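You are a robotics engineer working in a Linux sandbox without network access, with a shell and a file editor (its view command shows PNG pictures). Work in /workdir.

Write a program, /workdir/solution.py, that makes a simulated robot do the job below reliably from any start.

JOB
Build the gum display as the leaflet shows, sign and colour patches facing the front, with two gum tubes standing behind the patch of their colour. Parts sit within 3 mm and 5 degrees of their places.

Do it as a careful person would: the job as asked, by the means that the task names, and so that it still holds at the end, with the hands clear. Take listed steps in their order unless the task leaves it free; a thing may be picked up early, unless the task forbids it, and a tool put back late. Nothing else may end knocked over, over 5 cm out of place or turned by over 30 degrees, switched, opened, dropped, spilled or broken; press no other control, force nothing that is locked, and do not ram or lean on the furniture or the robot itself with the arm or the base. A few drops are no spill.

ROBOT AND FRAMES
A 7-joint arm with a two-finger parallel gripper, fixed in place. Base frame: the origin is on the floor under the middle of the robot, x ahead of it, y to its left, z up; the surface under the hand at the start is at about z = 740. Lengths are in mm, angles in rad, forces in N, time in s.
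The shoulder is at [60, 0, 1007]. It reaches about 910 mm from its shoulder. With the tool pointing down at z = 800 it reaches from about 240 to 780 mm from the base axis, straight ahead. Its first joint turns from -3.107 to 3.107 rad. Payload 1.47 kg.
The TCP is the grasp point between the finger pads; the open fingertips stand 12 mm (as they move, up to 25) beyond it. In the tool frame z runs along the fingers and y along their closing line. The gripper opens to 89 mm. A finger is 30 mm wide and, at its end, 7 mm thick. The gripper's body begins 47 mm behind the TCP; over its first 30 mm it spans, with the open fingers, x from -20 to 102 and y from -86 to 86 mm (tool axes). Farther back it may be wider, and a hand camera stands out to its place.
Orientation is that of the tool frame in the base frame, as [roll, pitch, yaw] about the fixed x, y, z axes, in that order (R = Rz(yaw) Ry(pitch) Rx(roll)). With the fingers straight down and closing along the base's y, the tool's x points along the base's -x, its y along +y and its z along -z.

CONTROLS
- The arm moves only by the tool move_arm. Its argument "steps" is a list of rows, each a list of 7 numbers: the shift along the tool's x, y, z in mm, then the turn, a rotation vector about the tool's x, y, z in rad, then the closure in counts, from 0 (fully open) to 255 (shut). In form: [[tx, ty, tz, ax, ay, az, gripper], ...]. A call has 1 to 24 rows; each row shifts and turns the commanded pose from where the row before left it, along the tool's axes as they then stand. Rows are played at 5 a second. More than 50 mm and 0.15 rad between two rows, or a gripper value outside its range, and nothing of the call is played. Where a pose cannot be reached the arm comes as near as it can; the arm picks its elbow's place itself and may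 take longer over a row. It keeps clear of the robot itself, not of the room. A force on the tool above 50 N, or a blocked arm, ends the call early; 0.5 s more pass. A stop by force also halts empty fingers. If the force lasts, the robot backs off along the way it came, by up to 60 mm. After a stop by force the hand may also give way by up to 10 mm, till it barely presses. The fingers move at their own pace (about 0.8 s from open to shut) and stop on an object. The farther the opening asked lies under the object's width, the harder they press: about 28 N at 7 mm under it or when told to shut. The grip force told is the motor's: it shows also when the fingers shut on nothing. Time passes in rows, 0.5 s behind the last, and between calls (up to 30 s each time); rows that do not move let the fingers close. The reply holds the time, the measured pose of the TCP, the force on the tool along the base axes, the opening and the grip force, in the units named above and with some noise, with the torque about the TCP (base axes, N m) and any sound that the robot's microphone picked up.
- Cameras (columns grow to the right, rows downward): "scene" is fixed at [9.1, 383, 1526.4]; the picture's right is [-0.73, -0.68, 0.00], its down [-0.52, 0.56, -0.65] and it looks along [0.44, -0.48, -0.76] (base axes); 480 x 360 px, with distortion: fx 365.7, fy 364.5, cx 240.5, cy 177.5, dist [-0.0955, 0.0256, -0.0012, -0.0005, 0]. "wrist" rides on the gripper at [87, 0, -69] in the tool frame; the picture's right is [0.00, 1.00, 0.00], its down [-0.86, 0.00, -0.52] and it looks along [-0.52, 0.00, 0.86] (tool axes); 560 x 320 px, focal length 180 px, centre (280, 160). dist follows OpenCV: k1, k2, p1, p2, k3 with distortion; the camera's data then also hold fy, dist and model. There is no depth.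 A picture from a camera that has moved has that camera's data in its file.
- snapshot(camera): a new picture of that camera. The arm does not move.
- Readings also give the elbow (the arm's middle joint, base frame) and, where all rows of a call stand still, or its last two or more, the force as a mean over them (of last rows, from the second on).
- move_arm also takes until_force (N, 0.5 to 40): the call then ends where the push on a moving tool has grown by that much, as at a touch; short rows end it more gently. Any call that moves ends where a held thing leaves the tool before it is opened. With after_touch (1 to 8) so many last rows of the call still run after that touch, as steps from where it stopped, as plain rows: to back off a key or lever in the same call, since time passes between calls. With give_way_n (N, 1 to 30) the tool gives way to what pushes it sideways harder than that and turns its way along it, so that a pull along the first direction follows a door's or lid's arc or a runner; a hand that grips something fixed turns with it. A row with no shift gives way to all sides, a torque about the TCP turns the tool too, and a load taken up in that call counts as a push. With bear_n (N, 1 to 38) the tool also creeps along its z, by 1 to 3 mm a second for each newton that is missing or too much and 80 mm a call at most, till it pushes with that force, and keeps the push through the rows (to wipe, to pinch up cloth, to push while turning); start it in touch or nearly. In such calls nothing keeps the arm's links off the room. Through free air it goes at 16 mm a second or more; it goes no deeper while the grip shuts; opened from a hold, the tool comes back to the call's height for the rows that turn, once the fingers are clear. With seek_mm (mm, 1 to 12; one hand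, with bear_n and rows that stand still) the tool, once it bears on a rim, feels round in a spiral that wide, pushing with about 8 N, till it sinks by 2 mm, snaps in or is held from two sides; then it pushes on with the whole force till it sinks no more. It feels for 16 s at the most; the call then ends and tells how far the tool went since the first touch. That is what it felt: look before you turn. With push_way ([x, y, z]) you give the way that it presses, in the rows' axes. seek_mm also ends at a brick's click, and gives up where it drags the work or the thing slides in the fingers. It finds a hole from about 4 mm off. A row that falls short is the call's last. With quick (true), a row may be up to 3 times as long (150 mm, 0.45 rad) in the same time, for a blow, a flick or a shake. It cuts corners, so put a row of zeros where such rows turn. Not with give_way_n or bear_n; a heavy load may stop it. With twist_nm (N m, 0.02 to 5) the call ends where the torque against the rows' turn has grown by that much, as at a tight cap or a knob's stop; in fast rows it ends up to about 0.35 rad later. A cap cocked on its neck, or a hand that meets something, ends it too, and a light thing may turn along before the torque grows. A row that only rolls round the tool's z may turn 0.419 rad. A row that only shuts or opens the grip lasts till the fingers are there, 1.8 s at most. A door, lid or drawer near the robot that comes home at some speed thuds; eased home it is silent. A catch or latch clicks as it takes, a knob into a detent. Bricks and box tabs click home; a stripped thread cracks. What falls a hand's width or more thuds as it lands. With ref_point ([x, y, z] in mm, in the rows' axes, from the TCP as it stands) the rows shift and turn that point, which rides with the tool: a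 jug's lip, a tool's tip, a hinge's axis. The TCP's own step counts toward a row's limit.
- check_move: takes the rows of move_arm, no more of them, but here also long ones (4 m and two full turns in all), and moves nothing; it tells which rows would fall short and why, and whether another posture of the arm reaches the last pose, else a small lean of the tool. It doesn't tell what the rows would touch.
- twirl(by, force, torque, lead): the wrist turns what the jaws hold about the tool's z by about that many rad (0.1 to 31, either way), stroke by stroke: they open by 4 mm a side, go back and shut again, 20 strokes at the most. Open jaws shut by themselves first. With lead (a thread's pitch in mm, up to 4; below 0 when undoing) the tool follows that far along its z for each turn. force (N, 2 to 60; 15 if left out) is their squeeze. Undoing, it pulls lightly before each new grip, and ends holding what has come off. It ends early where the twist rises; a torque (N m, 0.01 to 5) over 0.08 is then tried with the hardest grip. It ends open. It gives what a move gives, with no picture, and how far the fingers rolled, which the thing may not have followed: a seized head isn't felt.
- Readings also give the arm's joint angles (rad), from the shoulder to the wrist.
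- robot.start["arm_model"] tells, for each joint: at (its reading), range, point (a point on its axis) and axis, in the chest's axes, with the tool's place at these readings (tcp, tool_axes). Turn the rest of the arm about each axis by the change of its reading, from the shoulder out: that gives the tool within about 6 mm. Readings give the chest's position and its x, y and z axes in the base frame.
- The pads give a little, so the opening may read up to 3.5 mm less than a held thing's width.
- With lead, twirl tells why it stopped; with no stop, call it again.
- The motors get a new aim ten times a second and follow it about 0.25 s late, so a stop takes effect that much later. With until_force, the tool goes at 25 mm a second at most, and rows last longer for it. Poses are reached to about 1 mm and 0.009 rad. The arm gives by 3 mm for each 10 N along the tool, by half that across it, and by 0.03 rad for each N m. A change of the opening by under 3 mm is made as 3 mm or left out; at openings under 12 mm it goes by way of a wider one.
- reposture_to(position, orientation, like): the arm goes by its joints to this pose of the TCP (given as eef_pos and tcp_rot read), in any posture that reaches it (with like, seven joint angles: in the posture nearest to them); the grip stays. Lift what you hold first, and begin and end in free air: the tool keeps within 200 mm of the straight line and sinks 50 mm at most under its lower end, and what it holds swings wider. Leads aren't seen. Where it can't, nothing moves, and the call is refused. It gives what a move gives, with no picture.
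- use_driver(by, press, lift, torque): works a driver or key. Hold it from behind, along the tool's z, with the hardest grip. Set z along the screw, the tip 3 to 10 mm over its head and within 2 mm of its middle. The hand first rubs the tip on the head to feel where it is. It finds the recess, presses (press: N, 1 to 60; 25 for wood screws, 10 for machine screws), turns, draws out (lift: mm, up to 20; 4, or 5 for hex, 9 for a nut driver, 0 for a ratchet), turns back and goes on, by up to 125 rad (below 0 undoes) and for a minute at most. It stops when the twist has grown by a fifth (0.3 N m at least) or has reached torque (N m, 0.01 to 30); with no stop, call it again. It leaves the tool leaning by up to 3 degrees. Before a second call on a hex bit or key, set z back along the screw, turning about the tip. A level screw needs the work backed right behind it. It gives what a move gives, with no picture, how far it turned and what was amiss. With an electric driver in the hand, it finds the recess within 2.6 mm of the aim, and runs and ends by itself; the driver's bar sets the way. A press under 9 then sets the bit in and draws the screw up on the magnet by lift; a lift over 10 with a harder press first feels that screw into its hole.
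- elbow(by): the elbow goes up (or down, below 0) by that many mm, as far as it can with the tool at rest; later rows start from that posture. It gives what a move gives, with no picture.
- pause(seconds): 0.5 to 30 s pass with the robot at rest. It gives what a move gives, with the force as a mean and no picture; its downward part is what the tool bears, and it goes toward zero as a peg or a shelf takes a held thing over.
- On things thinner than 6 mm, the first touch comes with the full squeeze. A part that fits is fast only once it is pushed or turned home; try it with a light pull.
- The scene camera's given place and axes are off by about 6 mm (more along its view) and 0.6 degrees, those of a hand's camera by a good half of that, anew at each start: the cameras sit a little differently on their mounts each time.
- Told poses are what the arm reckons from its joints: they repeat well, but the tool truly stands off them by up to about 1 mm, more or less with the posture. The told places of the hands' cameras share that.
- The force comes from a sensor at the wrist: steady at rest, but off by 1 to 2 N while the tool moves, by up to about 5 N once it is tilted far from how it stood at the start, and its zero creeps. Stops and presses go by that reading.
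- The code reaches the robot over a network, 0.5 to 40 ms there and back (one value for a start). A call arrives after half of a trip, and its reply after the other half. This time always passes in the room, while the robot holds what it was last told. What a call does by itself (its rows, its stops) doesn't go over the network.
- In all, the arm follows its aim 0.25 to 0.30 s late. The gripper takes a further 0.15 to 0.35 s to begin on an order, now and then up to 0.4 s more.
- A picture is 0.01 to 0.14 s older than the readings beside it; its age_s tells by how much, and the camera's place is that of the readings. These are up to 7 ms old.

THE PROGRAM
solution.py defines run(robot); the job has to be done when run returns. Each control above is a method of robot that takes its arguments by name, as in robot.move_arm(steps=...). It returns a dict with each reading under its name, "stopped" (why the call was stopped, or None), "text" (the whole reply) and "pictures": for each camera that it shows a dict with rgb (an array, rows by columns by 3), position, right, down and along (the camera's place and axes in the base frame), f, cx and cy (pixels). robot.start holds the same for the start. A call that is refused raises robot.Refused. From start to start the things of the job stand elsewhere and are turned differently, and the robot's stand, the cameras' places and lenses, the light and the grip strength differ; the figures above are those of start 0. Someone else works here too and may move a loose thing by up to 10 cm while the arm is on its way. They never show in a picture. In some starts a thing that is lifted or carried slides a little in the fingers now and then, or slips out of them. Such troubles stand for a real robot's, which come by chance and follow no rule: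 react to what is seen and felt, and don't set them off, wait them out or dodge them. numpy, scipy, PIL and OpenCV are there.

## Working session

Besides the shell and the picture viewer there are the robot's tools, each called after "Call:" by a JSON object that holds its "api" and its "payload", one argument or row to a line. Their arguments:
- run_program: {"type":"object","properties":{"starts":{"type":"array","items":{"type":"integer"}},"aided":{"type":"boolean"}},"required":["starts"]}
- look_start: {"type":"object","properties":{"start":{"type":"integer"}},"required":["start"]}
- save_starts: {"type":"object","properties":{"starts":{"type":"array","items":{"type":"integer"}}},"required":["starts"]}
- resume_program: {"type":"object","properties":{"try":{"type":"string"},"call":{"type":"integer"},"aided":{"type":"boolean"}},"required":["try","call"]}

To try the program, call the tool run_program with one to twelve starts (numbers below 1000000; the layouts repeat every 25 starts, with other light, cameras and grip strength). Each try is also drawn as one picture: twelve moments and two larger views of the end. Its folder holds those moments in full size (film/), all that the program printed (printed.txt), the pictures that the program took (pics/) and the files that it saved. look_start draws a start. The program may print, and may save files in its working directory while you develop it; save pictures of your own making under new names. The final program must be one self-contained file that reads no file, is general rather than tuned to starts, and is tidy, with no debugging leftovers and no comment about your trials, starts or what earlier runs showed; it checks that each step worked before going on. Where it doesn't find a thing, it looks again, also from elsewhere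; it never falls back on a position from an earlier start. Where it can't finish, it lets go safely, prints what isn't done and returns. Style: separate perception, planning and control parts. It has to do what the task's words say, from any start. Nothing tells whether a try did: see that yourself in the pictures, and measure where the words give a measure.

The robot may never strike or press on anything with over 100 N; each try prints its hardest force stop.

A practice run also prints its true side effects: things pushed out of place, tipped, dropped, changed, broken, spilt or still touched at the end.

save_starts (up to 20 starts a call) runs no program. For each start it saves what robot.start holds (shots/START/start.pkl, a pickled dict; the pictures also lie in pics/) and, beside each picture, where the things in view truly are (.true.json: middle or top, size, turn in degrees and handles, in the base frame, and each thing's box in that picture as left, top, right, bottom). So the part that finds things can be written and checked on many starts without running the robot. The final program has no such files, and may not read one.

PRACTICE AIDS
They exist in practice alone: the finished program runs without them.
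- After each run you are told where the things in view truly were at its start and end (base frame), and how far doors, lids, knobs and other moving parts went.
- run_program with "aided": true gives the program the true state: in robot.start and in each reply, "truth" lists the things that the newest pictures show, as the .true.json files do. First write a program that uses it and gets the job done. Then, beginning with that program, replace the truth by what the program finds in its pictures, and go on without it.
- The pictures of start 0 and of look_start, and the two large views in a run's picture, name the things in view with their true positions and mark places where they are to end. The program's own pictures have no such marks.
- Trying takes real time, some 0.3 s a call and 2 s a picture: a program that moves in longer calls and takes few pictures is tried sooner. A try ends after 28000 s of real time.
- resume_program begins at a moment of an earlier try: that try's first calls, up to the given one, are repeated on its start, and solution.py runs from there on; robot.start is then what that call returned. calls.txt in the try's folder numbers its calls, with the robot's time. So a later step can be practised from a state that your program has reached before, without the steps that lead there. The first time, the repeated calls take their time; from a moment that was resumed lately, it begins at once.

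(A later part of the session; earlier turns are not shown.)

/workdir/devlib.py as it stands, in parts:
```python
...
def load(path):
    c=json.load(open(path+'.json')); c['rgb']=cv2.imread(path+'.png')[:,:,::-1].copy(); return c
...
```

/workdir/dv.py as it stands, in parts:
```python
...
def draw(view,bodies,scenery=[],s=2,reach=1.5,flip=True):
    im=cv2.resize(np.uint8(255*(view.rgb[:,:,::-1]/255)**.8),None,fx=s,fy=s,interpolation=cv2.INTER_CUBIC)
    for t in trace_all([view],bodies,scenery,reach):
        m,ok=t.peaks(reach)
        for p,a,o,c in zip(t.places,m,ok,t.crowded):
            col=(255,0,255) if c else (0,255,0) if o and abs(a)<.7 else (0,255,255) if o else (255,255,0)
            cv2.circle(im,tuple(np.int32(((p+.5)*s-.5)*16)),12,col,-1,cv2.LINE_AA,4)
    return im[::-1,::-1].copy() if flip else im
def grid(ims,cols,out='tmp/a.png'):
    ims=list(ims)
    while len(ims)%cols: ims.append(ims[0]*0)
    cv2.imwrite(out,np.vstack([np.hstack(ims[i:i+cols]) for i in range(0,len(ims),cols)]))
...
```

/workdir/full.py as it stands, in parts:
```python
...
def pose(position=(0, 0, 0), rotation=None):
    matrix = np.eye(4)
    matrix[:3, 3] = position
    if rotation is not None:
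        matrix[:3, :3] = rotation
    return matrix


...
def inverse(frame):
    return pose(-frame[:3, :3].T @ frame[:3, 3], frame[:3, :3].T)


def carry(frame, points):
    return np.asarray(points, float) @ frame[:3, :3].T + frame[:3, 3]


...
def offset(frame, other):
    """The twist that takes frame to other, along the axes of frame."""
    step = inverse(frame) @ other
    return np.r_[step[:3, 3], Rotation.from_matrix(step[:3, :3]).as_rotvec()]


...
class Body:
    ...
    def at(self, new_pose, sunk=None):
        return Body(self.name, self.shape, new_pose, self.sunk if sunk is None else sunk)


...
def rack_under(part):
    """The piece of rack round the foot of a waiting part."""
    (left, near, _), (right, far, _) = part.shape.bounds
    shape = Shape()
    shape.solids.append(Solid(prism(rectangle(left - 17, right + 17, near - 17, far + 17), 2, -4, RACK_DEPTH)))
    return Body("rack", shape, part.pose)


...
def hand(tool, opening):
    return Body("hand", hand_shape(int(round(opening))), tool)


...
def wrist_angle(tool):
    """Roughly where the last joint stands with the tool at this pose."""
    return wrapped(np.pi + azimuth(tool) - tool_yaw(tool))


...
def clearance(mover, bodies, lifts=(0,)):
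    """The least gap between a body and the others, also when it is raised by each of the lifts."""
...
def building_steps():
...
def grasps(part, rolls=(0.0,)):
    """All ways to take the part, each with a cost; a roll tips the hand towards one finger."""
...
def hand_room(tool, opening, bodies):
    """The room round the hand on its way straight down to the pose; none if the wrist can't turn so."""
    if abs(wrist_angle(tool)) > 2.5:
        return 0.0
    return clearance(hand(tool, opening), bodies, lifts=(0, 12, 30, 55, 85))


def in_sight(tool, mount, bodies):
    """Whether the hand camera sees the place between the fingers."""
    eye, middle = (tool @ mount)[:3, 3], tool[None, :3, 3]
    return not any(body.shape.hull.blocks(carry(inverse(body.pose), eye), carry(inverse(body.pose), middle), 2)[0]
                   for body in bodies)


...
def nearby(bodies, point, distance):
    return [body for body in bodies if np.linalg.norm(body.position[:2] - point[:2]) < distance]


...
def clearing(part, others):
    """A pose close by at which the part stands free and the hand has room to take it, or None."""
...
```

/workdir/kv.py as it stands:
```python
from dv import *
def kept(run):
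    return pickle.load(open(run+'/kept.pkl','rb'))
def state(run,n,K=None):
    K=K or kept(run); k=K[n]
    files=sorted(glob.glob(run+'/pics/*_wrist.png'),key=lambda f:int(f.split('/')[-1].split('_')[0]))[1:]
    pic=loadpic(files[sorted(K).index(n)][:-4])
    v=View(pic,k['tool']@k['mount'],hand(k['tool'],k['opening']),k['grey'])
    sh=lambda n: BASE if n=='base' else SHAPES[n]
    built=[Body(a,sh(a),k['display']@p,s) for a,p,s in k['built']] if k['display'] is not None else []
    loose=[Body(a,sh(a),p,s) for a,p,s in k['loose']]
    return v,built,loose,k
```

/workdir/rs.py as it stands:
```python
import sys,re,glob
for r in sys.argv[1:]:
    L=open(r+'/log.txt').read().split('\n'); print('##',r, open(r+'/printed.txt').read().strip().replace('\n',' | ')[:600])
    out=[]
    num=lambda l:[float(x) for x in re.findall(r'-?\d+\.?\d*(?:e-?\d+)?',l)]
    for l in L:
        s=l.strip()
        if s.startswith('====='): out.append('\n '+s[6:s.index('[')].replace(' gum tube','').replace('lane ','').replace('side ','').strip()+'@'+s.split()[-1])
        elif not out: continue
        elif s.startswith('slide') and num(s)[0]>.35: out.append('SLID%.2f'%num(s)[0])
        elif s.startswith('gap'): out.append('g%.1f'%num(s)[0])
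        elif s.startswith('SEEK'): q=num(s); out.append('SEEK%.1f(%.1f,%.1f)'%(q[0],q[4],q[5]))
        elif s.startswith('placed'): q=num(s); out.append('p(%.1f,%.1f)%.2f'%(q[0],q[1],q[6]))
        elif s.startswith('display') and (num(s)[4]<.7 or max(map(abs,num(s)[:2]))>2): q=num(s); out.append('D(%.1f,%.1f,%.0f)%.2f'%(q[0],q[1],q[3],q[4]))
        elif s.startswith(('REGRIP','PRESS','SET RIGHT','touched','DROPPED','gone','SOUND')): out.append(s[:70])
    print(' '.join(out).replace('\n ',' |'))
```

```bash
cd /workdir && python rs.py runs/023_*; grep -n -B12 -A25 DROPPED runs/023_start19/log.txt | cut -c1-260; python - <<'E'
import pickle
K=pickle.load(open('runs/023_start19/kept.pkl','rb'))
n=sorted(K)[22]; print(K[n]['truth'][:3] if K[n]['truth'] else None)
E
```

```text
## runs/023_start1 
 |panel@58 D(0.7,-0.9,1)0.60 g11.6 SEEK0.1(-2.5,0.4) p(-0.5,-0.4)0.66  |panel@84 D(-2.3,-0.8,-2)0.91 g12.0 SEEK0.6(-1.1,0.3) p(-0.3,0.2)0.66  |step block@107 g0.5 p(-0.1,-1.2)0.94  |tall wall@127 SLID0.44 g-0.1 p(-0.1,0.3)0.95  |medium wall@152 g-0.1 p(0.3,0.2)0.85  |low wall@173 g0.2 p(0.3,-0.3)0.87  |divider@203 D(-0.3,-2.4,-2)0.78 g23.1 SEEK0.3(-0.5,0.1) p(0.9,-0.8)0.91  |divider@228 g22.8 SEEK0.3(-0.8,0.1) p(0.2,0.0)0.87  |divider@250 g23.1 SEEK0.2(-0.6,0.4) p(-0.1,-0.1)0.87  |sign post@270 g-0.1 p(-0.2,0.0)0.80  |sign post@294 D(-2.0,-0.8,8)0.73 g-0.2 p(-0.4,0.3)0.81  |header sign@313 g0.1 p(-0.4,2.5)0.74 SET RIGHT [-0.    2.45] 15.0 p(-0.2,-1.5)0.66  |teal@355 g0.2 p(-0.6,-0.8)0.79  |orange@376 g0.2 p(-0.4,-0.6)0.96  |purple@396 g0.4 p(-0.0,0.4)0.94  |white@422 g0.3 p(-0.6,-0.3)0.94  |teal@447 g-0.0 p(-0.3,0.2)0.81  |orange@470 g0.2 p(1.1,0.6)0.90  |purple@495 g0.2 p(0.0,0.8)0.74  |white@518 g-0.2 p(0.0,1.0)0.96
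## runs/023_start16 Not finished: the hand has no room to take the step block
 |panel@59 g10.3 SEEK0.2(-1.1,1.0) p(-0.6,-0.2)0.79  |panel@84 g13.9 SEEK-0.6(-1.0,0.1) p(-0.3,0.1)0.74  |step block@111
## runs/023_start19 purple gum tube: it slipped out of the fingers
 |panel@59 SLID0.71 REGRIP touched 8.18 g12.2 SEEK-1.4(0.9,1.4) p(-0.1,-0.4)0.79  |panel@97 g0.2 p(0.1,0.3)0.77  |step block@126 g0.1 D(0.1,0.8,-0)0.64 p(0.2,-0.4)0.98  |tall wall@145 g0.1 p(0.1,-0.1)0.93  |medium wall@170 g0.3 p(0.5,-0.0)0.71  |low wall@190 g0.3 p(0.2,-0.6)0.82  |divider@218 g-0.1 D(-0.0,0.1,-2)0.65 p(0.2,-0.4)0.78  |divider@239 SLID0.62 REGRIP touched 7.15 g21.8 SEEK16.8(-0.7,6.0) SEEK17.0(-1.7,16.3) REGRIP touched 0.35 g20.0 SEEK-2.2(-3.0,0.1) p(0.6,0.2)0.76  |divider@302 SLID0.47 g0.5 p(0.3,-0.1)0.82  |sign post@326 g-0.2 p(0.2,-0.0)0.60  |sign post@349 g-0.1 p(0.2,0.0)0.80  |header sign@369 g0.1 p(0.0,4.5)0.74 SET RIGHT [0.   4.51] 15.0 p(-0.1,1.0)0.73  |teal@422 SLID0.90 g3.4 p(-0.9,-0.4)0.76 PRESS True 0.38  |orange@445 g0.2 p(0.7,0.2)0.93  |purple@465 SOUND 474 154, 0.01] | elbow: [179.1, 14.0, 1280.1] | joints allow a t DROPPED at [ 649.7   70.4 1054.1] from [653.62  66.11 749.98] g0.0 p(-0.9,0.1)0.76  |white@511 g0.6 p(0.1,0.4)0.96  |teal@534 D(0.1,-0.6,1)0.64 g0.3 p(-1.0,0.2)0.79  |orange@558 D(0.3,-0.1,3)0.63 g0.2 D(-0.7,0.4,-1)0.69 p(-0.9,-0.2)0.77  |purple@578 D(0.0,0.0,-1)0.65 g0.1 D(-0.0,-0.3,1)0.65 p(-0.5,-0.4)0.73  |white@598 D(0.3,0.3,1)0.68 SLID0.46 g0.4 D(-0.2,0.1,1)0.65 p(-0.6,0.8)0.92
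## runs/023_start4 Not finished: the hand has no room to take the step block
 |panel@61 g1.1 p(-0.3,-0.3)0.77  |panel@85 g1.0 p(-0.1,0.3)0.86  |step block@107
477-   see white gum tube [ 0.25  0.36  0.   -0.09  0.06 -0.  ] 0.66 13 15 [0.5  0.82 0.82]
478-   see teal gum tube [-0.33 -0.33  0.   -0.13 -0.1  -0.  ] 0.65 15 18 [0.5  0.78 0.8 ]
479-   see orange gum tube [-0.11  0.01 -0.01  0.14 -0.04 -0.  ] 0.94 35 36 [0.94 0.94 0.95]
480-   see purple gum tube [-0.56  0.05 -0.01  0.57 -0.76 -0.  ] 0.91 50 52 [0.88 0.94 0.94]
481-   see white gum tube [-0.53 -0.26  0.    0.12  0.18  0.  ] 0.7 45 57 [0.94 0.63 0.78]
482-   at grasp [ 1.03 -0.19 -0.24  0.38 -3.47 -4.78]
483-   closed 35.1 28.0 [-1.6, -0.4, 1.0]
484-   A
485-   snap 472
486-   held [-0.41  0.03 -0.01  0.52 -0.46 -0.04] 0.87 44
487-SOUND 474 154, 0.01] | elbow: [179.1, 14.0, 1280.1] | joints allow a turn about the tool's z of: [3.142, -3.142] | chest position: [0.1, 0.0, 1007.1] | chest axes: [[1.0, 0.0, 0.0], [0.0, 1.0, 0.0], [0.0, 0.0, 1.0]] | heard: thud | stopped in row 8: the he
488-   stopped: 474 stopped in row 8: the held thing left the tool [ 649.7   70.4 1054.1] [-0.9, -0.6, 1.2] 0.0
489:DROPPED at [ 649.7   70.4 1054.1] from [653.62  66.11 749.98]
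490-   snap 477
491-   snap 480
492-   snap 483
493-   snap 486
494-move error [-1.11 -0.76 -0.67  0.52  2.   -2.21]
495-   snap 490
496-    purple gum tube [652.75  65.91 749.69] 0.0 0.88 139
497-    purple gum tube [671.78  -2.34 749.55] -0.0 0.1 13
498-    purple gum tube [646.92  -1.18 749.54] -0.0 0.11 14
499-found purple gum tube [-137.35 -220.75  -21.86    0.03   -0.    -44.95]
500-grasp [-4.84  0.   83.88] [180.    11.46] [ 2.2  14.29]
501-   snap 493
502-   see purple gum tube [-0.42  0.47 -0.01  0.08 -0.48  0.  ] 0.9 41 44 [0.89 0.96 0.91]
503-   see white gum tube [-0.52  0.92  0.01  0.07 -0.23  0.  ] 0.87 17 17 [0.8  0.94 0.95]
504-   see teal gum tube [-0.26 -0.18  0.   -0.2  -0.1  -0.  ] 0.67 15 17 [0.5  0.82 0.84]
505-   see orange gum tube [ 0.02  0.05 -0.01  0.24 -0.16  0.  ] 0.95 39 40 [0.94 0.94 0.95]
506-   see purple gum tube [-0.56  0.15 -0.01  0.56 -0.82 -0.  ] 0.92 52 54 [0.88 0.94 0.95]
507-   see white gum tube [-0.4   0.1   0.    0.16  0.2  -0.  ] 0.7 45 57 [0.94 0.63 0.78]
508-   at grasp [-0.23  0.01 -0.09 -2.2   0.53 -7.23]
509-   closed 34.8 28.0 [-1.4, -0.2, 1.0]
510-   A
511-   snap 497
512-   held [-0.07 -0.21 -0.01  1.58 -0.58 -0.09] 0.78 38
513-   snap 502
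514-   display [-0.13  0.22  0.  ] 0.77 0.82 668
[{'name': 'side panel', 'centre': [727.0, 167.0, 814.0], 'size': [5.0, 124.0, 98.0], 'yaw': -45.0, 'tilt': 0, 'foot_top_z': [765.0, 863.0]}, {'name': 'side panel', 'centre': [800.0, 94.0, 802.0], 'size': [5.0, 124.0, 98.0], 'yaw': -45.0, 'tilt': 0, 'foot_top_z': [753.0, 851.0]}, {'name': 'step block', 'centre': [409.0, 457.0, 763.0], 'size': [176.0, 38.0, 28.0], 'yaw': -45.0, 'tilt': 0, 'foot_top_z': [749.0, 777.0]}]
```

View /workdir/runs/023_start19/film.png

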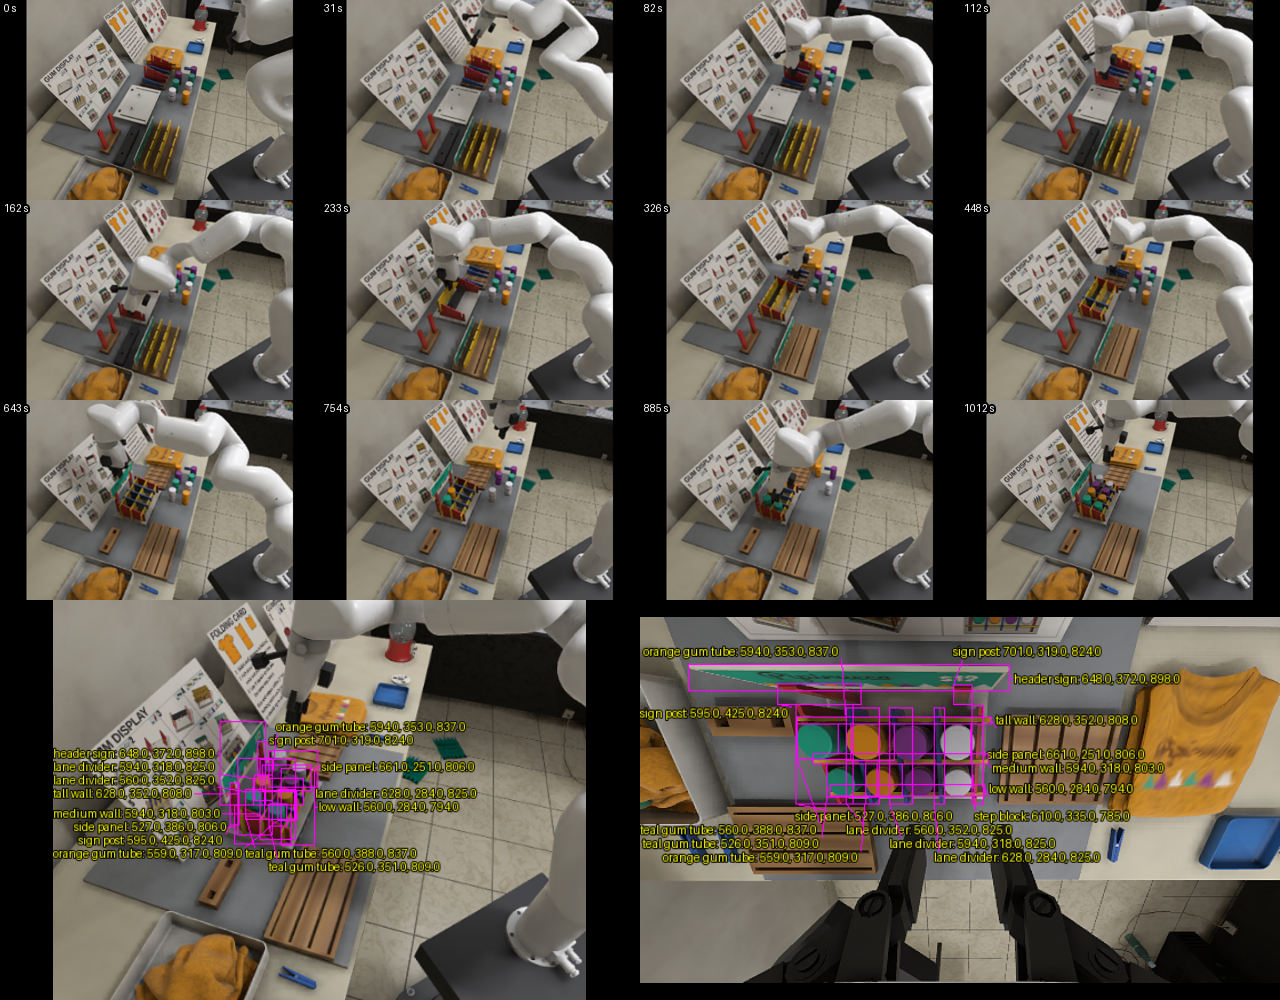

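```bash
cd /workdir && export OMP_NUM_THREADS=1 OPENBLAS_NUM_THREADS=1 && cat > t_c.py <<'E'
from kv import *
import sys
for r in sys.argv[1:]:
    K=kept(r); n=max(K); v,b,lo,k=state(r,n,K)
    b=b+[b[-1].at(k['display']@pose((0,95,-14)))]
    part=[x for x in lo if x.name=='step block'][0]
    others=b+[x for x in lo if x is not part]; others+= [rack_under(x) for x in others if x.sunk>2 and x in lo]
    sign=[x for x in lo if x.name=='header sign'][0]
    print(r,'block in sign frame',offset(sign.pose,part.pose))
    for x in nearby(others,part.position,200): print('  ',x.name,round(clearance(part,[x]),1),end='')
    spot=clearing(part,others); print('\nspot',None if spot is None else offset(part.pose,spot))
    for rolls in ((0.,),(0.2,-0.2,0.3,-0.3,0.4,-0.4)):
      for c,g in grasps(part,rolls):
        if c<3.7 and abs(wrist_angle(g.tool))<2.5: print(round(c,1),g.hold[:3,3],round(hand_room(g.tool,g.opening,others),1), round(clearance(hand(g.tool,g.opening),[part]),1), in_sight(g.tool,k['mount'],others))
E
python t_c.py runs/023_start4 runs/023_start16 | cut -c1-200 | head -90
python - <<'E'
from kv import *
for r in ('runs/023_start19','runs/023_start1'):
    K=kept(r)
    for n in sorted(K):
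        T=K[n]['truth'] or []
        s=[t for t in T if t['name']=='header sign' and t['centre'][2]>800]
        if s and len(K[n]['built'])<=13: print(r,n,carry(inverse(K[n]['display']),s[0]['centre']),s[0]['tilt'],[carry(inverse(K[n]['display']),t['centre']) for t in T if t['name']=='sign post'])
E
```

```text
runs/023_start4 block in sign frame [54.17 12.11 -3.86 -0.    0.   -0.04]
   side panel 15.0   sign post 15.0   sign post 15.0   tall wall 15.0   header sign 15.0   medium wall 15.0   low wall 15.0   rack 15.0   rack 15.0   rack 15.0   rack 12.3   rack 15.0   rack 15.0
spot [24.75 24.75  0.    0.    0.    0.  ]
0.0 [ 0.    0.   30.07] -6.9 5.0 True
0.1 [ 0.    0.   30.07] -6.9 5.0 True
1.0 [ 0.   3.6 29.8] -8.0 5.0 True
1.1 [-0.  -3.6 29.8] -7.6 5.0 True
2.0 [-0.  -3.6 29.8] -7.6 5.0 True
2.1 [ 0.   3.6 29.8] -8.0 5.0 True
3.0 [ 0.    7.11 29.  ] -7.3 5.0 True
3.1 [-0.   -7.11 29.  ] -7.8 5.0 True
1.2 [ 0.    0.   36.07] -6.9 5.0 True
1.3 [ 0.    0.   36.07] -6.9 5.0 True
2.2 [ 0.   3.6 35.8] -7.0 5.0 True
2.3 [-0.  -3.6 35.8] -7.6 5.0 True
3.2 [-0.  -3.6 35.8] -7.6 5.0 True
3.3 [ 0.   3.6 35.8] -7.0 5.0 True
2.4 [ 0.    0.   41.07] -4.6 5.0 True
2.5 [ 0.    0.   41.07] -4.6 5.0 True
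3.4 [ 0.   3.6 40.8] -4.0 5.0 True
3.5 [-0.  -3.6 40.8] -5.1 5.0 True
1.5 [ 0.   15.   30.07] -6.6 5.0 True
1.6 [ 0.   15.   30.07] -6.6 5.0 True
2.5 [ 0.  18.6 29.8] -7.9 5.0 True
2.6 [-0.  11.4 29.8] -7.8 5.0 True
3.5 [-0.  11.4 29.8] -7.8 5.0 True
3.6 [ 0.  18.6 29.8] -7.9 5.0 True
2.7 [ 0.   15.   36.07] -6.4 5.0 True
2.8 [ 0.   15.   36.07] -6.4 5.0 True
3.0 [  0.   -15.    30.07] -7.1 5.0 True
3.1 [  0.   -15.    30.07] -7.1 5.0 True
0.0 [-4.78  0.   29.59] -6.4 1.0 True
0.1 [ 4.78 -0.   29.59] 3.6 1.0 True
0.5 [ 4.78 -0.   29.59] 3.6 1.0 True
0.6 [-4.78  0.   29.59] -6.4 1.0 True
1.0 [-7.11  0.   29.  ] -11.6 -0.7 True
1.1 [ 7.11 -0.   29.  ] -0.3 -0.7 True
1.5 [ 7.11 -0.   29.  ] -0.3 -0.7 True
1.6 [-7.11  0.   29.  ] -11.6 -0.7 True
2.0 [-9.37  0.   28.17] -12.4 -2.1 True
2.1 [ 9.37 -0.   28.17] -13.7 -2.1 True
2.5 [ 9.37 -0.   28.17] -13.7 -2.1 True
2.6 [-9.37  0.   28.17] -12.4 -2.1 True
1.2 [-4.78  0.   35.59] -7.9 2.2 True
1.3 [ 4.78 -0.   35.59] 3.6 2.2 True
1.7 [ 4.78 -0.   35.59] 3.6 2.2 True
1.8 [-4.78  0.   35.59] -7.9 2.2 True
2.2 [-7.11  0.   35.  ] -7.9 1.1 True
2.3 [ 7.11 -0.   35.  ] 0.2 1.1 True
2.7 [ 7.11 -0.   35.  ] 0.2 1.1 True
2.8 [-7.11  0.   35.  ] -7.9 1.1 True
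3.2 [-9.37  0.   34.17] -11.5 0.3 True
3.3 [ 9.37 -0.   34.17] -12.6 0.3 True
2.4 [-4.78  0.   40.59] -10.6 3.2 True
2.5 [ 4.78 -0.   40.59] 3.6 3.2 True
2.9 [ 4.78 -0.   40.59] 3.6 3.2 True
3.0 [-4.78  0.   40.59] -10.6 3.2 True
3.4 [-7.11  0.   40.  ] -8.9 2.6 True
3.5 [ 7.11 -0.   40.  ] 0.6 2.6 True
1.5 [-4.78 15.   29.59] -9.1 1.0 True
1.6 [ 4.78 15.   29.59] 5.3 1.0 True
2.0 [ 4.78 15.   29.59] 5.3 1.0 True
2.1 [-4.78 15.   29.59] -9.1 1.0 True
2.5 [-7.11 15.   29.  ] -12.4 -0.7 True
2.6 [ 7.11 15.   29.  ] 5.2 -0.7 True
3.0 [ 7.11 15.   29.  ] 5.2 -0.7 True
3.1 [-7.11 15.   29.  ] -12.4 -0.7 True
3.5 [-9.37 15.   28.17] -11.0 -2.1 True
3.6 [ 9.37 15.   28.17] -5.9 -2.1 True
2.7 [-4.78 15.   35.59] -7.8 2.2 True
2.8 [ 4.78 15.   35.59] 6.4 2.2 True
3.2 [ 4.78 15.   35.59] 6.4 2.2 True
3.3 [-4.78 15.   35.59] -7.8 2.2 True
3.0 [ -4.78 -15.    29.59] -5.6 1.0 True
3.1 [  4.78 -15.    29.59] 0.0 1.0 True
3.5 [  4.78 -15.    29.59] 0.0 1.0 True
3.6 [ -4.78 -15.    29.59] -5.6 1.0 True
runs/023_start16 block in sign frame [40.05 25.32 -4.06  0.   -0.    0.06]
   side panel 15.0   sign post 15.0   sign post 15.0   tall wall 15.0   header sign 14.9   medium wall 15.0   low wall 15.0   rack 15.0   rack 15.0   rack 15.0   rack -2.2   rack 15.0   rack 15.0
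spot [35.  0.  0.  0.  0.  0.]
0.0 [ 0.    0.   30.07] -11.1 5.0 True
0.1 [ 0.    0.   30.07] -11.1 5.0 True
1.0 [ 0.   3.6 29.8] -11.0 5.0 True
1.1 [-0.  -3.6 29.8] -11.2 5.0 True
2.0 [-0.  -3.6 29.8] -11.2 5.0 True
2.1 [ 0.   3.6 29.8] -11.0 5.0 True
3.0 [ 0.    7.11 29.  ] -11.6 5.0 True
3.1 [-0.   -7.11 29.  ] -10.0 5.0 True
1.2 [ 0.    0.   36.07] -10.7 5.0 True
1.3 [ 0.    0.   36.07] -10.7 5.0 True
runs/023_start19 398 [ 76.44  -0.5  163.45] 0 [array([76.14, 73.75, 52.45]), array([ 74.62, -75.44,  52.45])]
runs/023_start19 412 [ 75.17  -0.11 126.45] 0 [array([75.67, 74.14, 52.45]), array([ 76.08, -75.77,  52.45])]
runs/023_start19 422 [ 75.53  -1.17 126.45] 0 [array([75.59, 73.78, 52.45]), array([ 75.46, -76.13,  52.45])]
runs/023_start19 425 [ 75.17  -1.52 126.45] 0 [array([75.27, 73.43, 52.45]), array([ 75.07, -76.47,  52.45])]
runs/023_start19 429 [ 75.17  -1.52 126.45] 0 [array([75.27, 73.43, 52.45]), array([ 75.07, -76.47,  52.45])]
runs/023_start19 434 [ 75.17  -1.52 126.45] 0 [array([75.27, 73.43, 52.45]), array([ 75.07, -76.47,  52.45])]
runs/023_start19 442 [ 75.58  -1.   126.45] 0 [array([75.62, 73.95, 52.45]), array([ 75.54, -75.95,  52.45])]
runs/023_start1 330 [ 78.15   1.34 163.13] 0 [array([76.1 , 76.28, 51.13]), array([ 76.66, -72.92,  51.13])]
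runs/023_start1 344 [ 76.45   0.74 125.13] 0 [array([76.01, 74.98, 51.13]), array([ 77.62, -74.21,  51.13])]
runs/023_start1 355 [ 76.27   1.81 125.13] 0 [array([75.43, 76.75, 51.13]), array([ 77.11, -73.14,  51.13])]
runs/023_start1 359 [ 75.85   1.78 125.13] 0 [array([75.06, 76.73, 51.13]), array([ 76.65, -73.17,  51.13])]
runs/023_start1 363 [ 75.85   1.78 125.13] 0 [array([75.06, 76.73, 51.13]), array([ 76.65, -73.17,  51.13])]
runs/023_start1 368 [ 75.85   1.78 125.13] 0 [array([75.06, 76.73, 51.13]), array([ 76.65, -73.17,  51.13])]
runs/023_start1 376 [ 77.24   2.37 125.13] 0 [array([76.19, 77.31, 51.13]), array([ 78.3 , -72.58,  51.13])]
```

```bash
cd /workdir && export OMP_NUM_THREADS=1 OPENBLAS_NUM_THREADS=1 && python - <<'E'
from kv import *
ims=[]
for r,n in (('runs/023_start19',412),('runs/023_start19',422),('runs/023_start1',344),('runs/023_start1',355)):
    v,b,lo,k=state(r,n); s=building_steps()[-1].body; s=s.at(k['display']@s.pose)
    ims.append(draw(v,[s],b,s=2,reach=3))
grid(ims,2)
E
```

```text
(no output)
```

View /workdir/tmp/a.png

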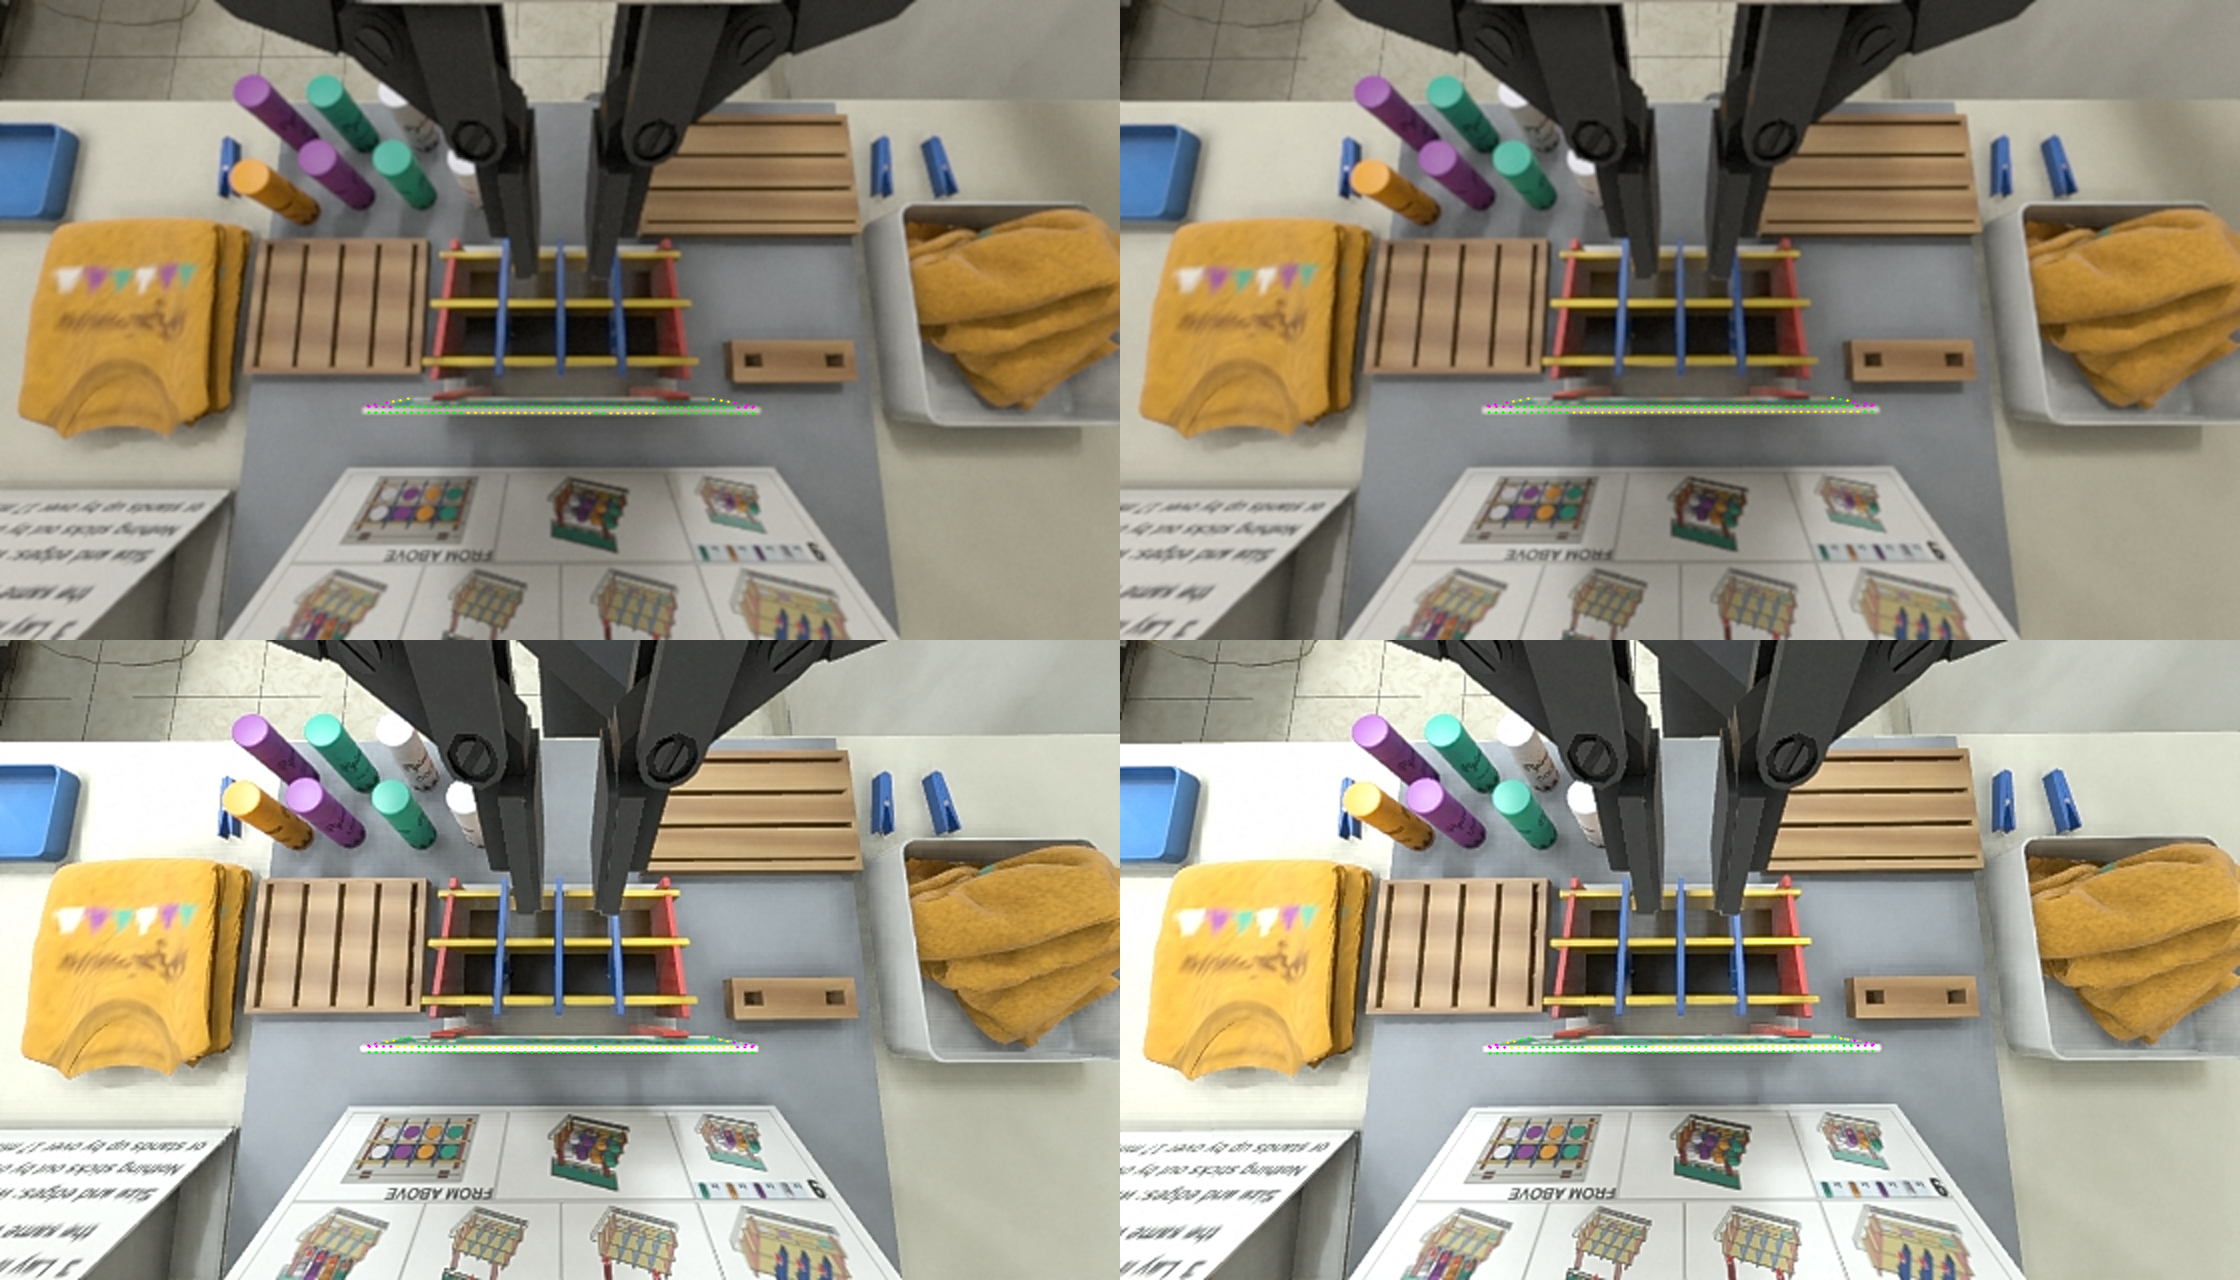

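```bash
cd /workdir && export OMP_NUM_THREADS=1 OPENBLAS_NUM_THREADS=1 && cat > t_c.py <<'E'
from kv import *
import sys
for r in sys.argv[1:]:
    K=kept(r); n=max(K); v,b,lo,k=state(r,n,K)
    b=b+[b[-1].at(k['display']@pose((0,95,-14)))]
    part=[x for x in lo if x.name=='step block'][0]
    others=b+[x for x in lo if x is not part]; others+= [rack_under(x) for x in others if x.sunk>2 and x in lo]
    sign=[x for x in lo if x.name=='header sign'][0]
    print(r,'block in sign frame',offset(sign.pose,part.pose),[carry(inverse(sign.pose),x.position) for x in lo if 'post' in x.name], carry(inverse(sign.pose),k['display'][:3,3]))
    spot=clearing(part,others)
    for c,g in grasps(part,(0.2,-0.2,0.3,-0.3,0.4,-0.4)):
        here=hand_room(g.tool,g.opening,others)
        if here>0: print(round(c,1),g.hold[:3,3],round(here,1), round(clearance(hand(g.tool,g.opening),[part]),1), 'there',round(hand_room(spot@g.hold,g.opening-2,others),1),in_sight(spot@g.hold,k['mount'],others))
E
python t_c.py runs/023_start4 runs/023_start16 | cut -c1-200; grep -c check runs/023_start4/log.txt; tail -3 runs/023_start4/log.txt; ls shots | wc -l; python - <<'E'
import json,glob,numpy as np
for s in range(25):
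    T={}
    for f in glob.glob(f'shots/{s}/pics/*.true.json'):
        d=json.load(open(f)); d=d['things'] if isinstance(d,dict) and 'things' in d else d
        for t in d: T[t['name']]=t
    if 'step block' in T and 'header sign' in T:
        b,g=T['step block'],T['header sign']; a=np.radians(g['yaw']+90); d=np.array(b['centre'])-g['centre']
        print(s,round(d[0]*np.cos(a)+d[1]*np.sin(a)),round(-d[0]*np.sin(a)+d[1]*np.cos(a)),b['yaw']-g['yaw'],end=' | ')
E
```

```text
runs/023_start4 block in sign frame [54.17 12.11 -3.86 -0.    0.   -0.04] [array([146.01,  68.72,  -0.05]), array([146.06, -11.47,  -0.06])] [ 101.66 -201.53   17.93]
0.1 [ 4.78 -0.   29.59] 3.6 1.0 there -4.3 True
0.5 [ 4.78 -0.   29.59] 3.6 1.0 there -4.3 True
1.3 [ 4.78 -0.   35.59] 3.6 2.2 there -4.1 True
1.7 [ 4.78 -0.   35.59] 3.6 2.2 there -4.1 True
2.3 [ 7.11 -0.   35.  ] 0.2 1.1 there -8.7 True
2.7 [ 7.11 -0.   35.  ] 0.2 1.1 there -8.7 True
2.5 [ 4.78 -0.   40.59] 3.6 3.2 there -3.9 True
2.9 [ 4.78 -0.   40.59] 3.6 3.2 there -3.9 True
3.5 [ 7.11 -0.   40.  ] 0.6 2.6 there -7.7 True
3.9 [ 7.11 -0.   40.  ] 0.6 2.6 there -7.7 True
1.6 [ 4.78 15.   29.59] 5.3 1.0 there -13.0 True
2.0 [ 4.78 15.   29.59] 5.3 1.0 there -13.0 True
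2.6 [ 7.11 15.   29.  ] 5.2 -0.7 there -23.6 True
3.0 [ 7.11 15.   29.  ] 5.2 -0.7 there -23.6 True
2.8 [ 4.78 15.   35.59] 6.4 2.2 there -13.0 True
3.2 [ 4.78 15.   35.59] 6.4 2.2 there -13.0 True
3.8 [ 7.11 15.   35.  ] 5.8 1.1 there -23.1 True
4.2 [ 7.11 15.   35.  ] 5.8 1.1 there -23.1 True
4.0 [ 4.78 15.   40.59] 11.0 3.2 there -13.0 True
4.4 [ 4.78 15.   40.59] 11.0 3.2 there -13.0 True
5.0 [ 7.11 15.   40.  ] 6.2 2.6 there -22.4 True
5.4 [ 7.11 15.   40.  ] 6.2 2.6 there -22.4 True
3.1 [  4.78 -15.    29.59] 0.0 1.0 there -7.3 True
3.5 [  4.78 -15.    29.59] 0.0 1.0 there -7.3 True
4.3 [  4.78 -15.    35.59] 0.0 2.2 there -7.3 True
4.7 [  4.78 -15.    35.59] 0.0 2.2 there -7.3 True
runs/023_start16 block in sign frame [40.05 25.32 -4.06  0.   -0.    0.06] [array([146.1 ,  68.64,   0.04]), array([146.05, -11.58,   0.09])] [ 100.71 -201.84   18.1 ]
1.1 [ 7.11 -0.   29.  ] 0.2 -0.7 there -5.0 True
1.5 [ 7.11 -0.   29.  ] 0.2 -0.7 there -5.0 True
2.1 [ 9.37 -0.   28.17] 1.8 -2.1 there -9.3 True
2.5 [ 9.37 -0.   28.17] 1.8 -2.1 there -9.4 True
2.3 [ 7.11 -0.   35.  ] 2.9 1.1 there -4.5 True
2.7 [ 7.11 -0.   35.  ] 2.9 1.1 there -4.5 True
3.3 [ 9.37 -0.   34.17] 6.8 0.3 there -10.9 True
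3.7 [ 9.37 -0.   34.17] 6.8 0.3 there -8.8 True
3.5 [ 7.11 -0.   40.  ] 4.9 2.6 there -4.1 True
3.9 [ 7.11 -0.   40.  ] 4.9 2.6 there -4.1 True
4.5 [ 9.37 -0.   39.17] 7.4 2.2 there -9.1 True
4.9 [ 9.37 -0.   39.17] 7.4 2.2 there -9.7 True
3.6 [ 9.37 15.   28.17] 1.5 -2.1 there -23.6 True
4.0 [ 9.37 15.   28.17] 1.5 -2.1 there -23.6 True
3.8 [ 7.11 15.   35.  ] 2.3 1.1 there -16.7 True
4.2 [ 7.11 15.   35.  ] 2.3 1.1 there -16.7 True
4.8 [ 9.37 15.   34.17] 2.6 0.3 there -22.8 True
5.2 [ 9.37 15.   34.17] 2.6 0.3 there -22.8 True
5.0 [ 7.11 15.   40.  ] 4.2 2.6 there -16.3 True
5.4 [ 7.11 15.   40.  ] 4.2 2.6 there -16.3 True
6.0 [ 9.37 15.   39.17] 3.5 2.2 there -21.8 True
6.4 [ 9.37 15.   39.17] 3.5 2.2 there -21.8 True
4.1 [  7.11 -15.    29.  ] 0.1 -0.7 there -15.4 True
4.5 [  7.11 -15.    29.  ] 0.1 -0.7 there -15.4 True
5.1 [  9.37 -15.    28.17] 0.1 -2.1 there -18.3 True
5.5 [  9.37 -15.    28.17] 0.1 -2.1 there -18.3 True
5.3 [  7.11 -15.    35.  ] 3.7 1.1 there -15.0 True
5.7 [  7.11 -15.    35.  ] 3.7 1.1 there -15.0 True
6.3 [  9.37 -15.    34.17] 1.2 0.3 there -17.2 True
6.7 [  9.37 -15.    34.17] 1.2 0.3 there -17.2 True
6.5 [  7.11 -15.    40.  ] 5.7 2.6 there -14.6 True
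6.9 [  7.11 -15.    40.  ] 5.7 2.6 there -14.6 True
7.5 [  9.37 -15.    39.17] 2.0 2.2 there -16.2 True
7.9 [  9.37 -15.    39.17] 2.0 2.2 there -16.2 True
0
   display [-0.47  0.08  0.  ] 0.13 0.71 274
   placed [-0.12  0.35  0.36 -2.36  2.52 -1.43] 0.86 63 [0.75 0.98 0.97]
===== step block [24.  0.  0.] call 107
25
0 68 27 0.0 | 1 69 28 0.0 | 2 69 28 0.0 | 3 68 27 0.0 | 4 54 13 177.0 | 5 68 27 0.0 | 6 68 27 0.0 | 7 68 27 0.0 | 8 68 27 0.0 | 9 68 27 0.0 | 10 68 27 0.0 | 11 68 27 0.0 | 12 68 27 0.0 | 13 68 27 0.0 | 14 69 28 0.0 | 15 68 27 0.0 | 16 41 25 183.0 | 17 69 28 0.0 | 18 69 28 0.0 | 19 68 27 0.0 | 20 68 27 0.0 | 21 68 27 0.0 | 22 69 28 0.0 | 23 202 29 181.0 | 24 68 27 0.0 | 
```

```bash
cd /workdir && export OMP_NUM_THREADS=1 OPENBLAS_NUM_THREADS=1 && awk '/call 239/,/call 302/' runs/023_start19/log.txt | cut -c1-200; python - <<'E'
from kv import *
r='runs/023_start19'; K=kept(r)
ims=[]
for n in sorted(K):
    if 239<n<303:
        k=K[n]
        for t in k['truth']:
            if t['name']=='lane divider' and np.linalg.norm(np.array(t['centre'])-k['tool'][:3,3])<60: print(n,carry(inverse(k['tool']),t['centre']),carry(inverse(k['display']),t['centre']),t['tilt'],t['yaw'],t['size'],t['foot_top_z'])
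        v=state(r,n,K)[0]; ims.append(draw(v,[],s=2)[:,560-110:560+110])
grid(ims,len(ims))
E
```

```text
===== lane divider [ 0.  0. 30.] call 239
check: would fall short: row 3, 7, 8, 9, 10 (row 3: the arm is stretched; short by 8.0 mm and 0.0 rad; another posture of the arm reaches the last pose)
check: would fall short: row 8, 9 (row 8: the arm is stretched; short by 46.0 mm and 0.0 rad; another posture of the arm reaches the last pose)
check: would fall short: row 3, 7, 8, 9, 10 (row 3: the arm is stretched; short by 9.0 mm and 0.0 rad; another posture of the arm reaches the last pose)
grasp [20.32  0.   45.14] [180.     8.59] [3.29 6.69]
   snap 245
   see lane divider [-0.11  0.64  0.    0.01  0.24 -1.52] 0.86 59 60 [0.75 0.97 0.97]
   see teal gum tube [0. 0. 0. 0. 0. 0.] 0.0 0 0 [0.75 0.97 0.97]
   see purple gum tube [-0.98  0.91  0.   -0.01 -0.02 -0.  ] 0.61 4 5 [0.5  0.5  0.71]
   see white gum tube [-0.09  0.72 -0.   -0.01 -0.   -0.  ] 0.66 8 9 [0.5  0.82 0.82]
   see orange gum tube [0. 0. 0. 0. 0. 0.] 0.0 0 0 [0.5  0.82 0.82]
   at grasp [ 0.23 -0.31  0.09  1.89 -2.87 -1.75]
   closed 4.7 26.3 [0.3, -0.8, 0.5]
   A
   snap 249
   held [-0.86 -0.08 -0.    0.5  -0.07 -0.91] 0.87 30
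   snap 254
   display [-0.18 -0.1   0.  ] -1.6 0.74 453
   slide 0.62 0.5
REGRIP
   stopped: 258 stopped in row 6: touch [752.8 170.  815.8] [-0.4, -0.1, 0.8] 4.7
   touched 7.15
   closed 4.7 27.0 [0.2, -0.4, 0.4]
   A
   snap 262
   held [ 0.38 -0.24  0.    0.56 -0.02 -0.8 ] 0.78 31
   snap 267
   display [-0.12 -0.4   0.  ] 1.57 0.8 509
   slide 0.18 2.5
   held [ 2.02  0.25  0.01  1.26  0.17 -0.16] 0.73 29
   line up 0.65
   stopped: 275 stopped in row 19: touch [610.7 334.9 868.8] [-0.3, 0.5, 1.2] 4.7
   gap 21.77 [-0.3, 0.5, 1.2] [  3.85  -0.1  -21.44  -0.56   5.01  -5.77]
   SEEK gap 16.77 [-0.3, -5.4, 10.0] [ -0.65   6.   -17.06 -12.7   35.96  37.7 ]
   SEEK gap 16.97 [3.2, 1.1, 5.1] [ -1.72  16.32 -17.44  -6.27  41.03  23.8 ]
REGRIP
move error [ 1.8   2.35 -5.92 -3.21 15.02  1.01]
   stopped: 283 stopped in row 9: touch [753.5 169.9 809. ] [-0.6, -0.1, 0.4] 4.7
   touched 0.35
   closed 4.7 26.5 [-0.4, -0.3, 0.9]
   A
   snap 287
   held [-0.03 -0.25 -0.    1.06 -0.06 -1.33] 0.88 34
   snap 292
   display [-0.66  0.88  0.  ] 0.89 0.81 518
   slide 0.18 2.5
   held [ 2.05  0.17  0.01 -0.36  0.16  2.25] 0.71 26
   stopped: 296 stopped in row 18: touch [609.3 334.  867.1] [-1.4, -1.2, -0.5] 4.7
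   gap 19.96 [-1.4, -1.2, -0.5] [  2.63   0.39 -19.8    1.6   -4.04  -4.61]
   SEEK gap -2.24 [2.5, 3.0, 9.8] [ -3.05   0.13   1.78 -11.72   0.89  27.99]
move error [  6.97  -1.46  -8.46  -1.86  14.08 -20.71]
   snap 302
   display [0.05 0.02 0.  ] 0.13 0.85 517
   placed [ 0.61  0.18 -0.3   0.36  1.68 -1.11] 0.76 52 [0.75 0.76 0.77]
===== lane divider [  0.  -47.5  30. ] call 302
249 [-23.71   0.7   18.22] [ -13.06 -228.43    5.45] 0 -45.0 [5.0, 120.0, 48.0] [753.0, 801.0]
249 [-23.78  38.89  18.15] [ -12.95 -266.61    5.45] 0 -45.0 [5.0, 120.0, 48.0] [753.0, 801.0]
254 [-23.8    0.98  17.8 ] [ -0.99  -0.7  105.45] 0 -45.0 [5.0, 120.0, 48.0] [853.0, 901.0]
262 [-23.01   0.81  16.81] [ -12.56 -218.45   17.45] 0 -45.0 [5.0, 120.0, 48.0] [765.0, 813.0]
267 [-23.16   0.26  16.77] [  0.6   -0.6  107.45] 0 -46.0 [5.0, 120.0, 48.0] [855.0, 903.0]
287 [-23.73   0.49  16.61] [ -12.79 -218.02   17.45] 0 -45.0 [5.0, 120.0, 48.0] [765.0, 813.0]
292 [-23.37   0.63  16.41] [ -0.69  -1.61 108.45] 0 -45.0 [5.0, 120.0, 48.0] [856.0, 903.0]
```

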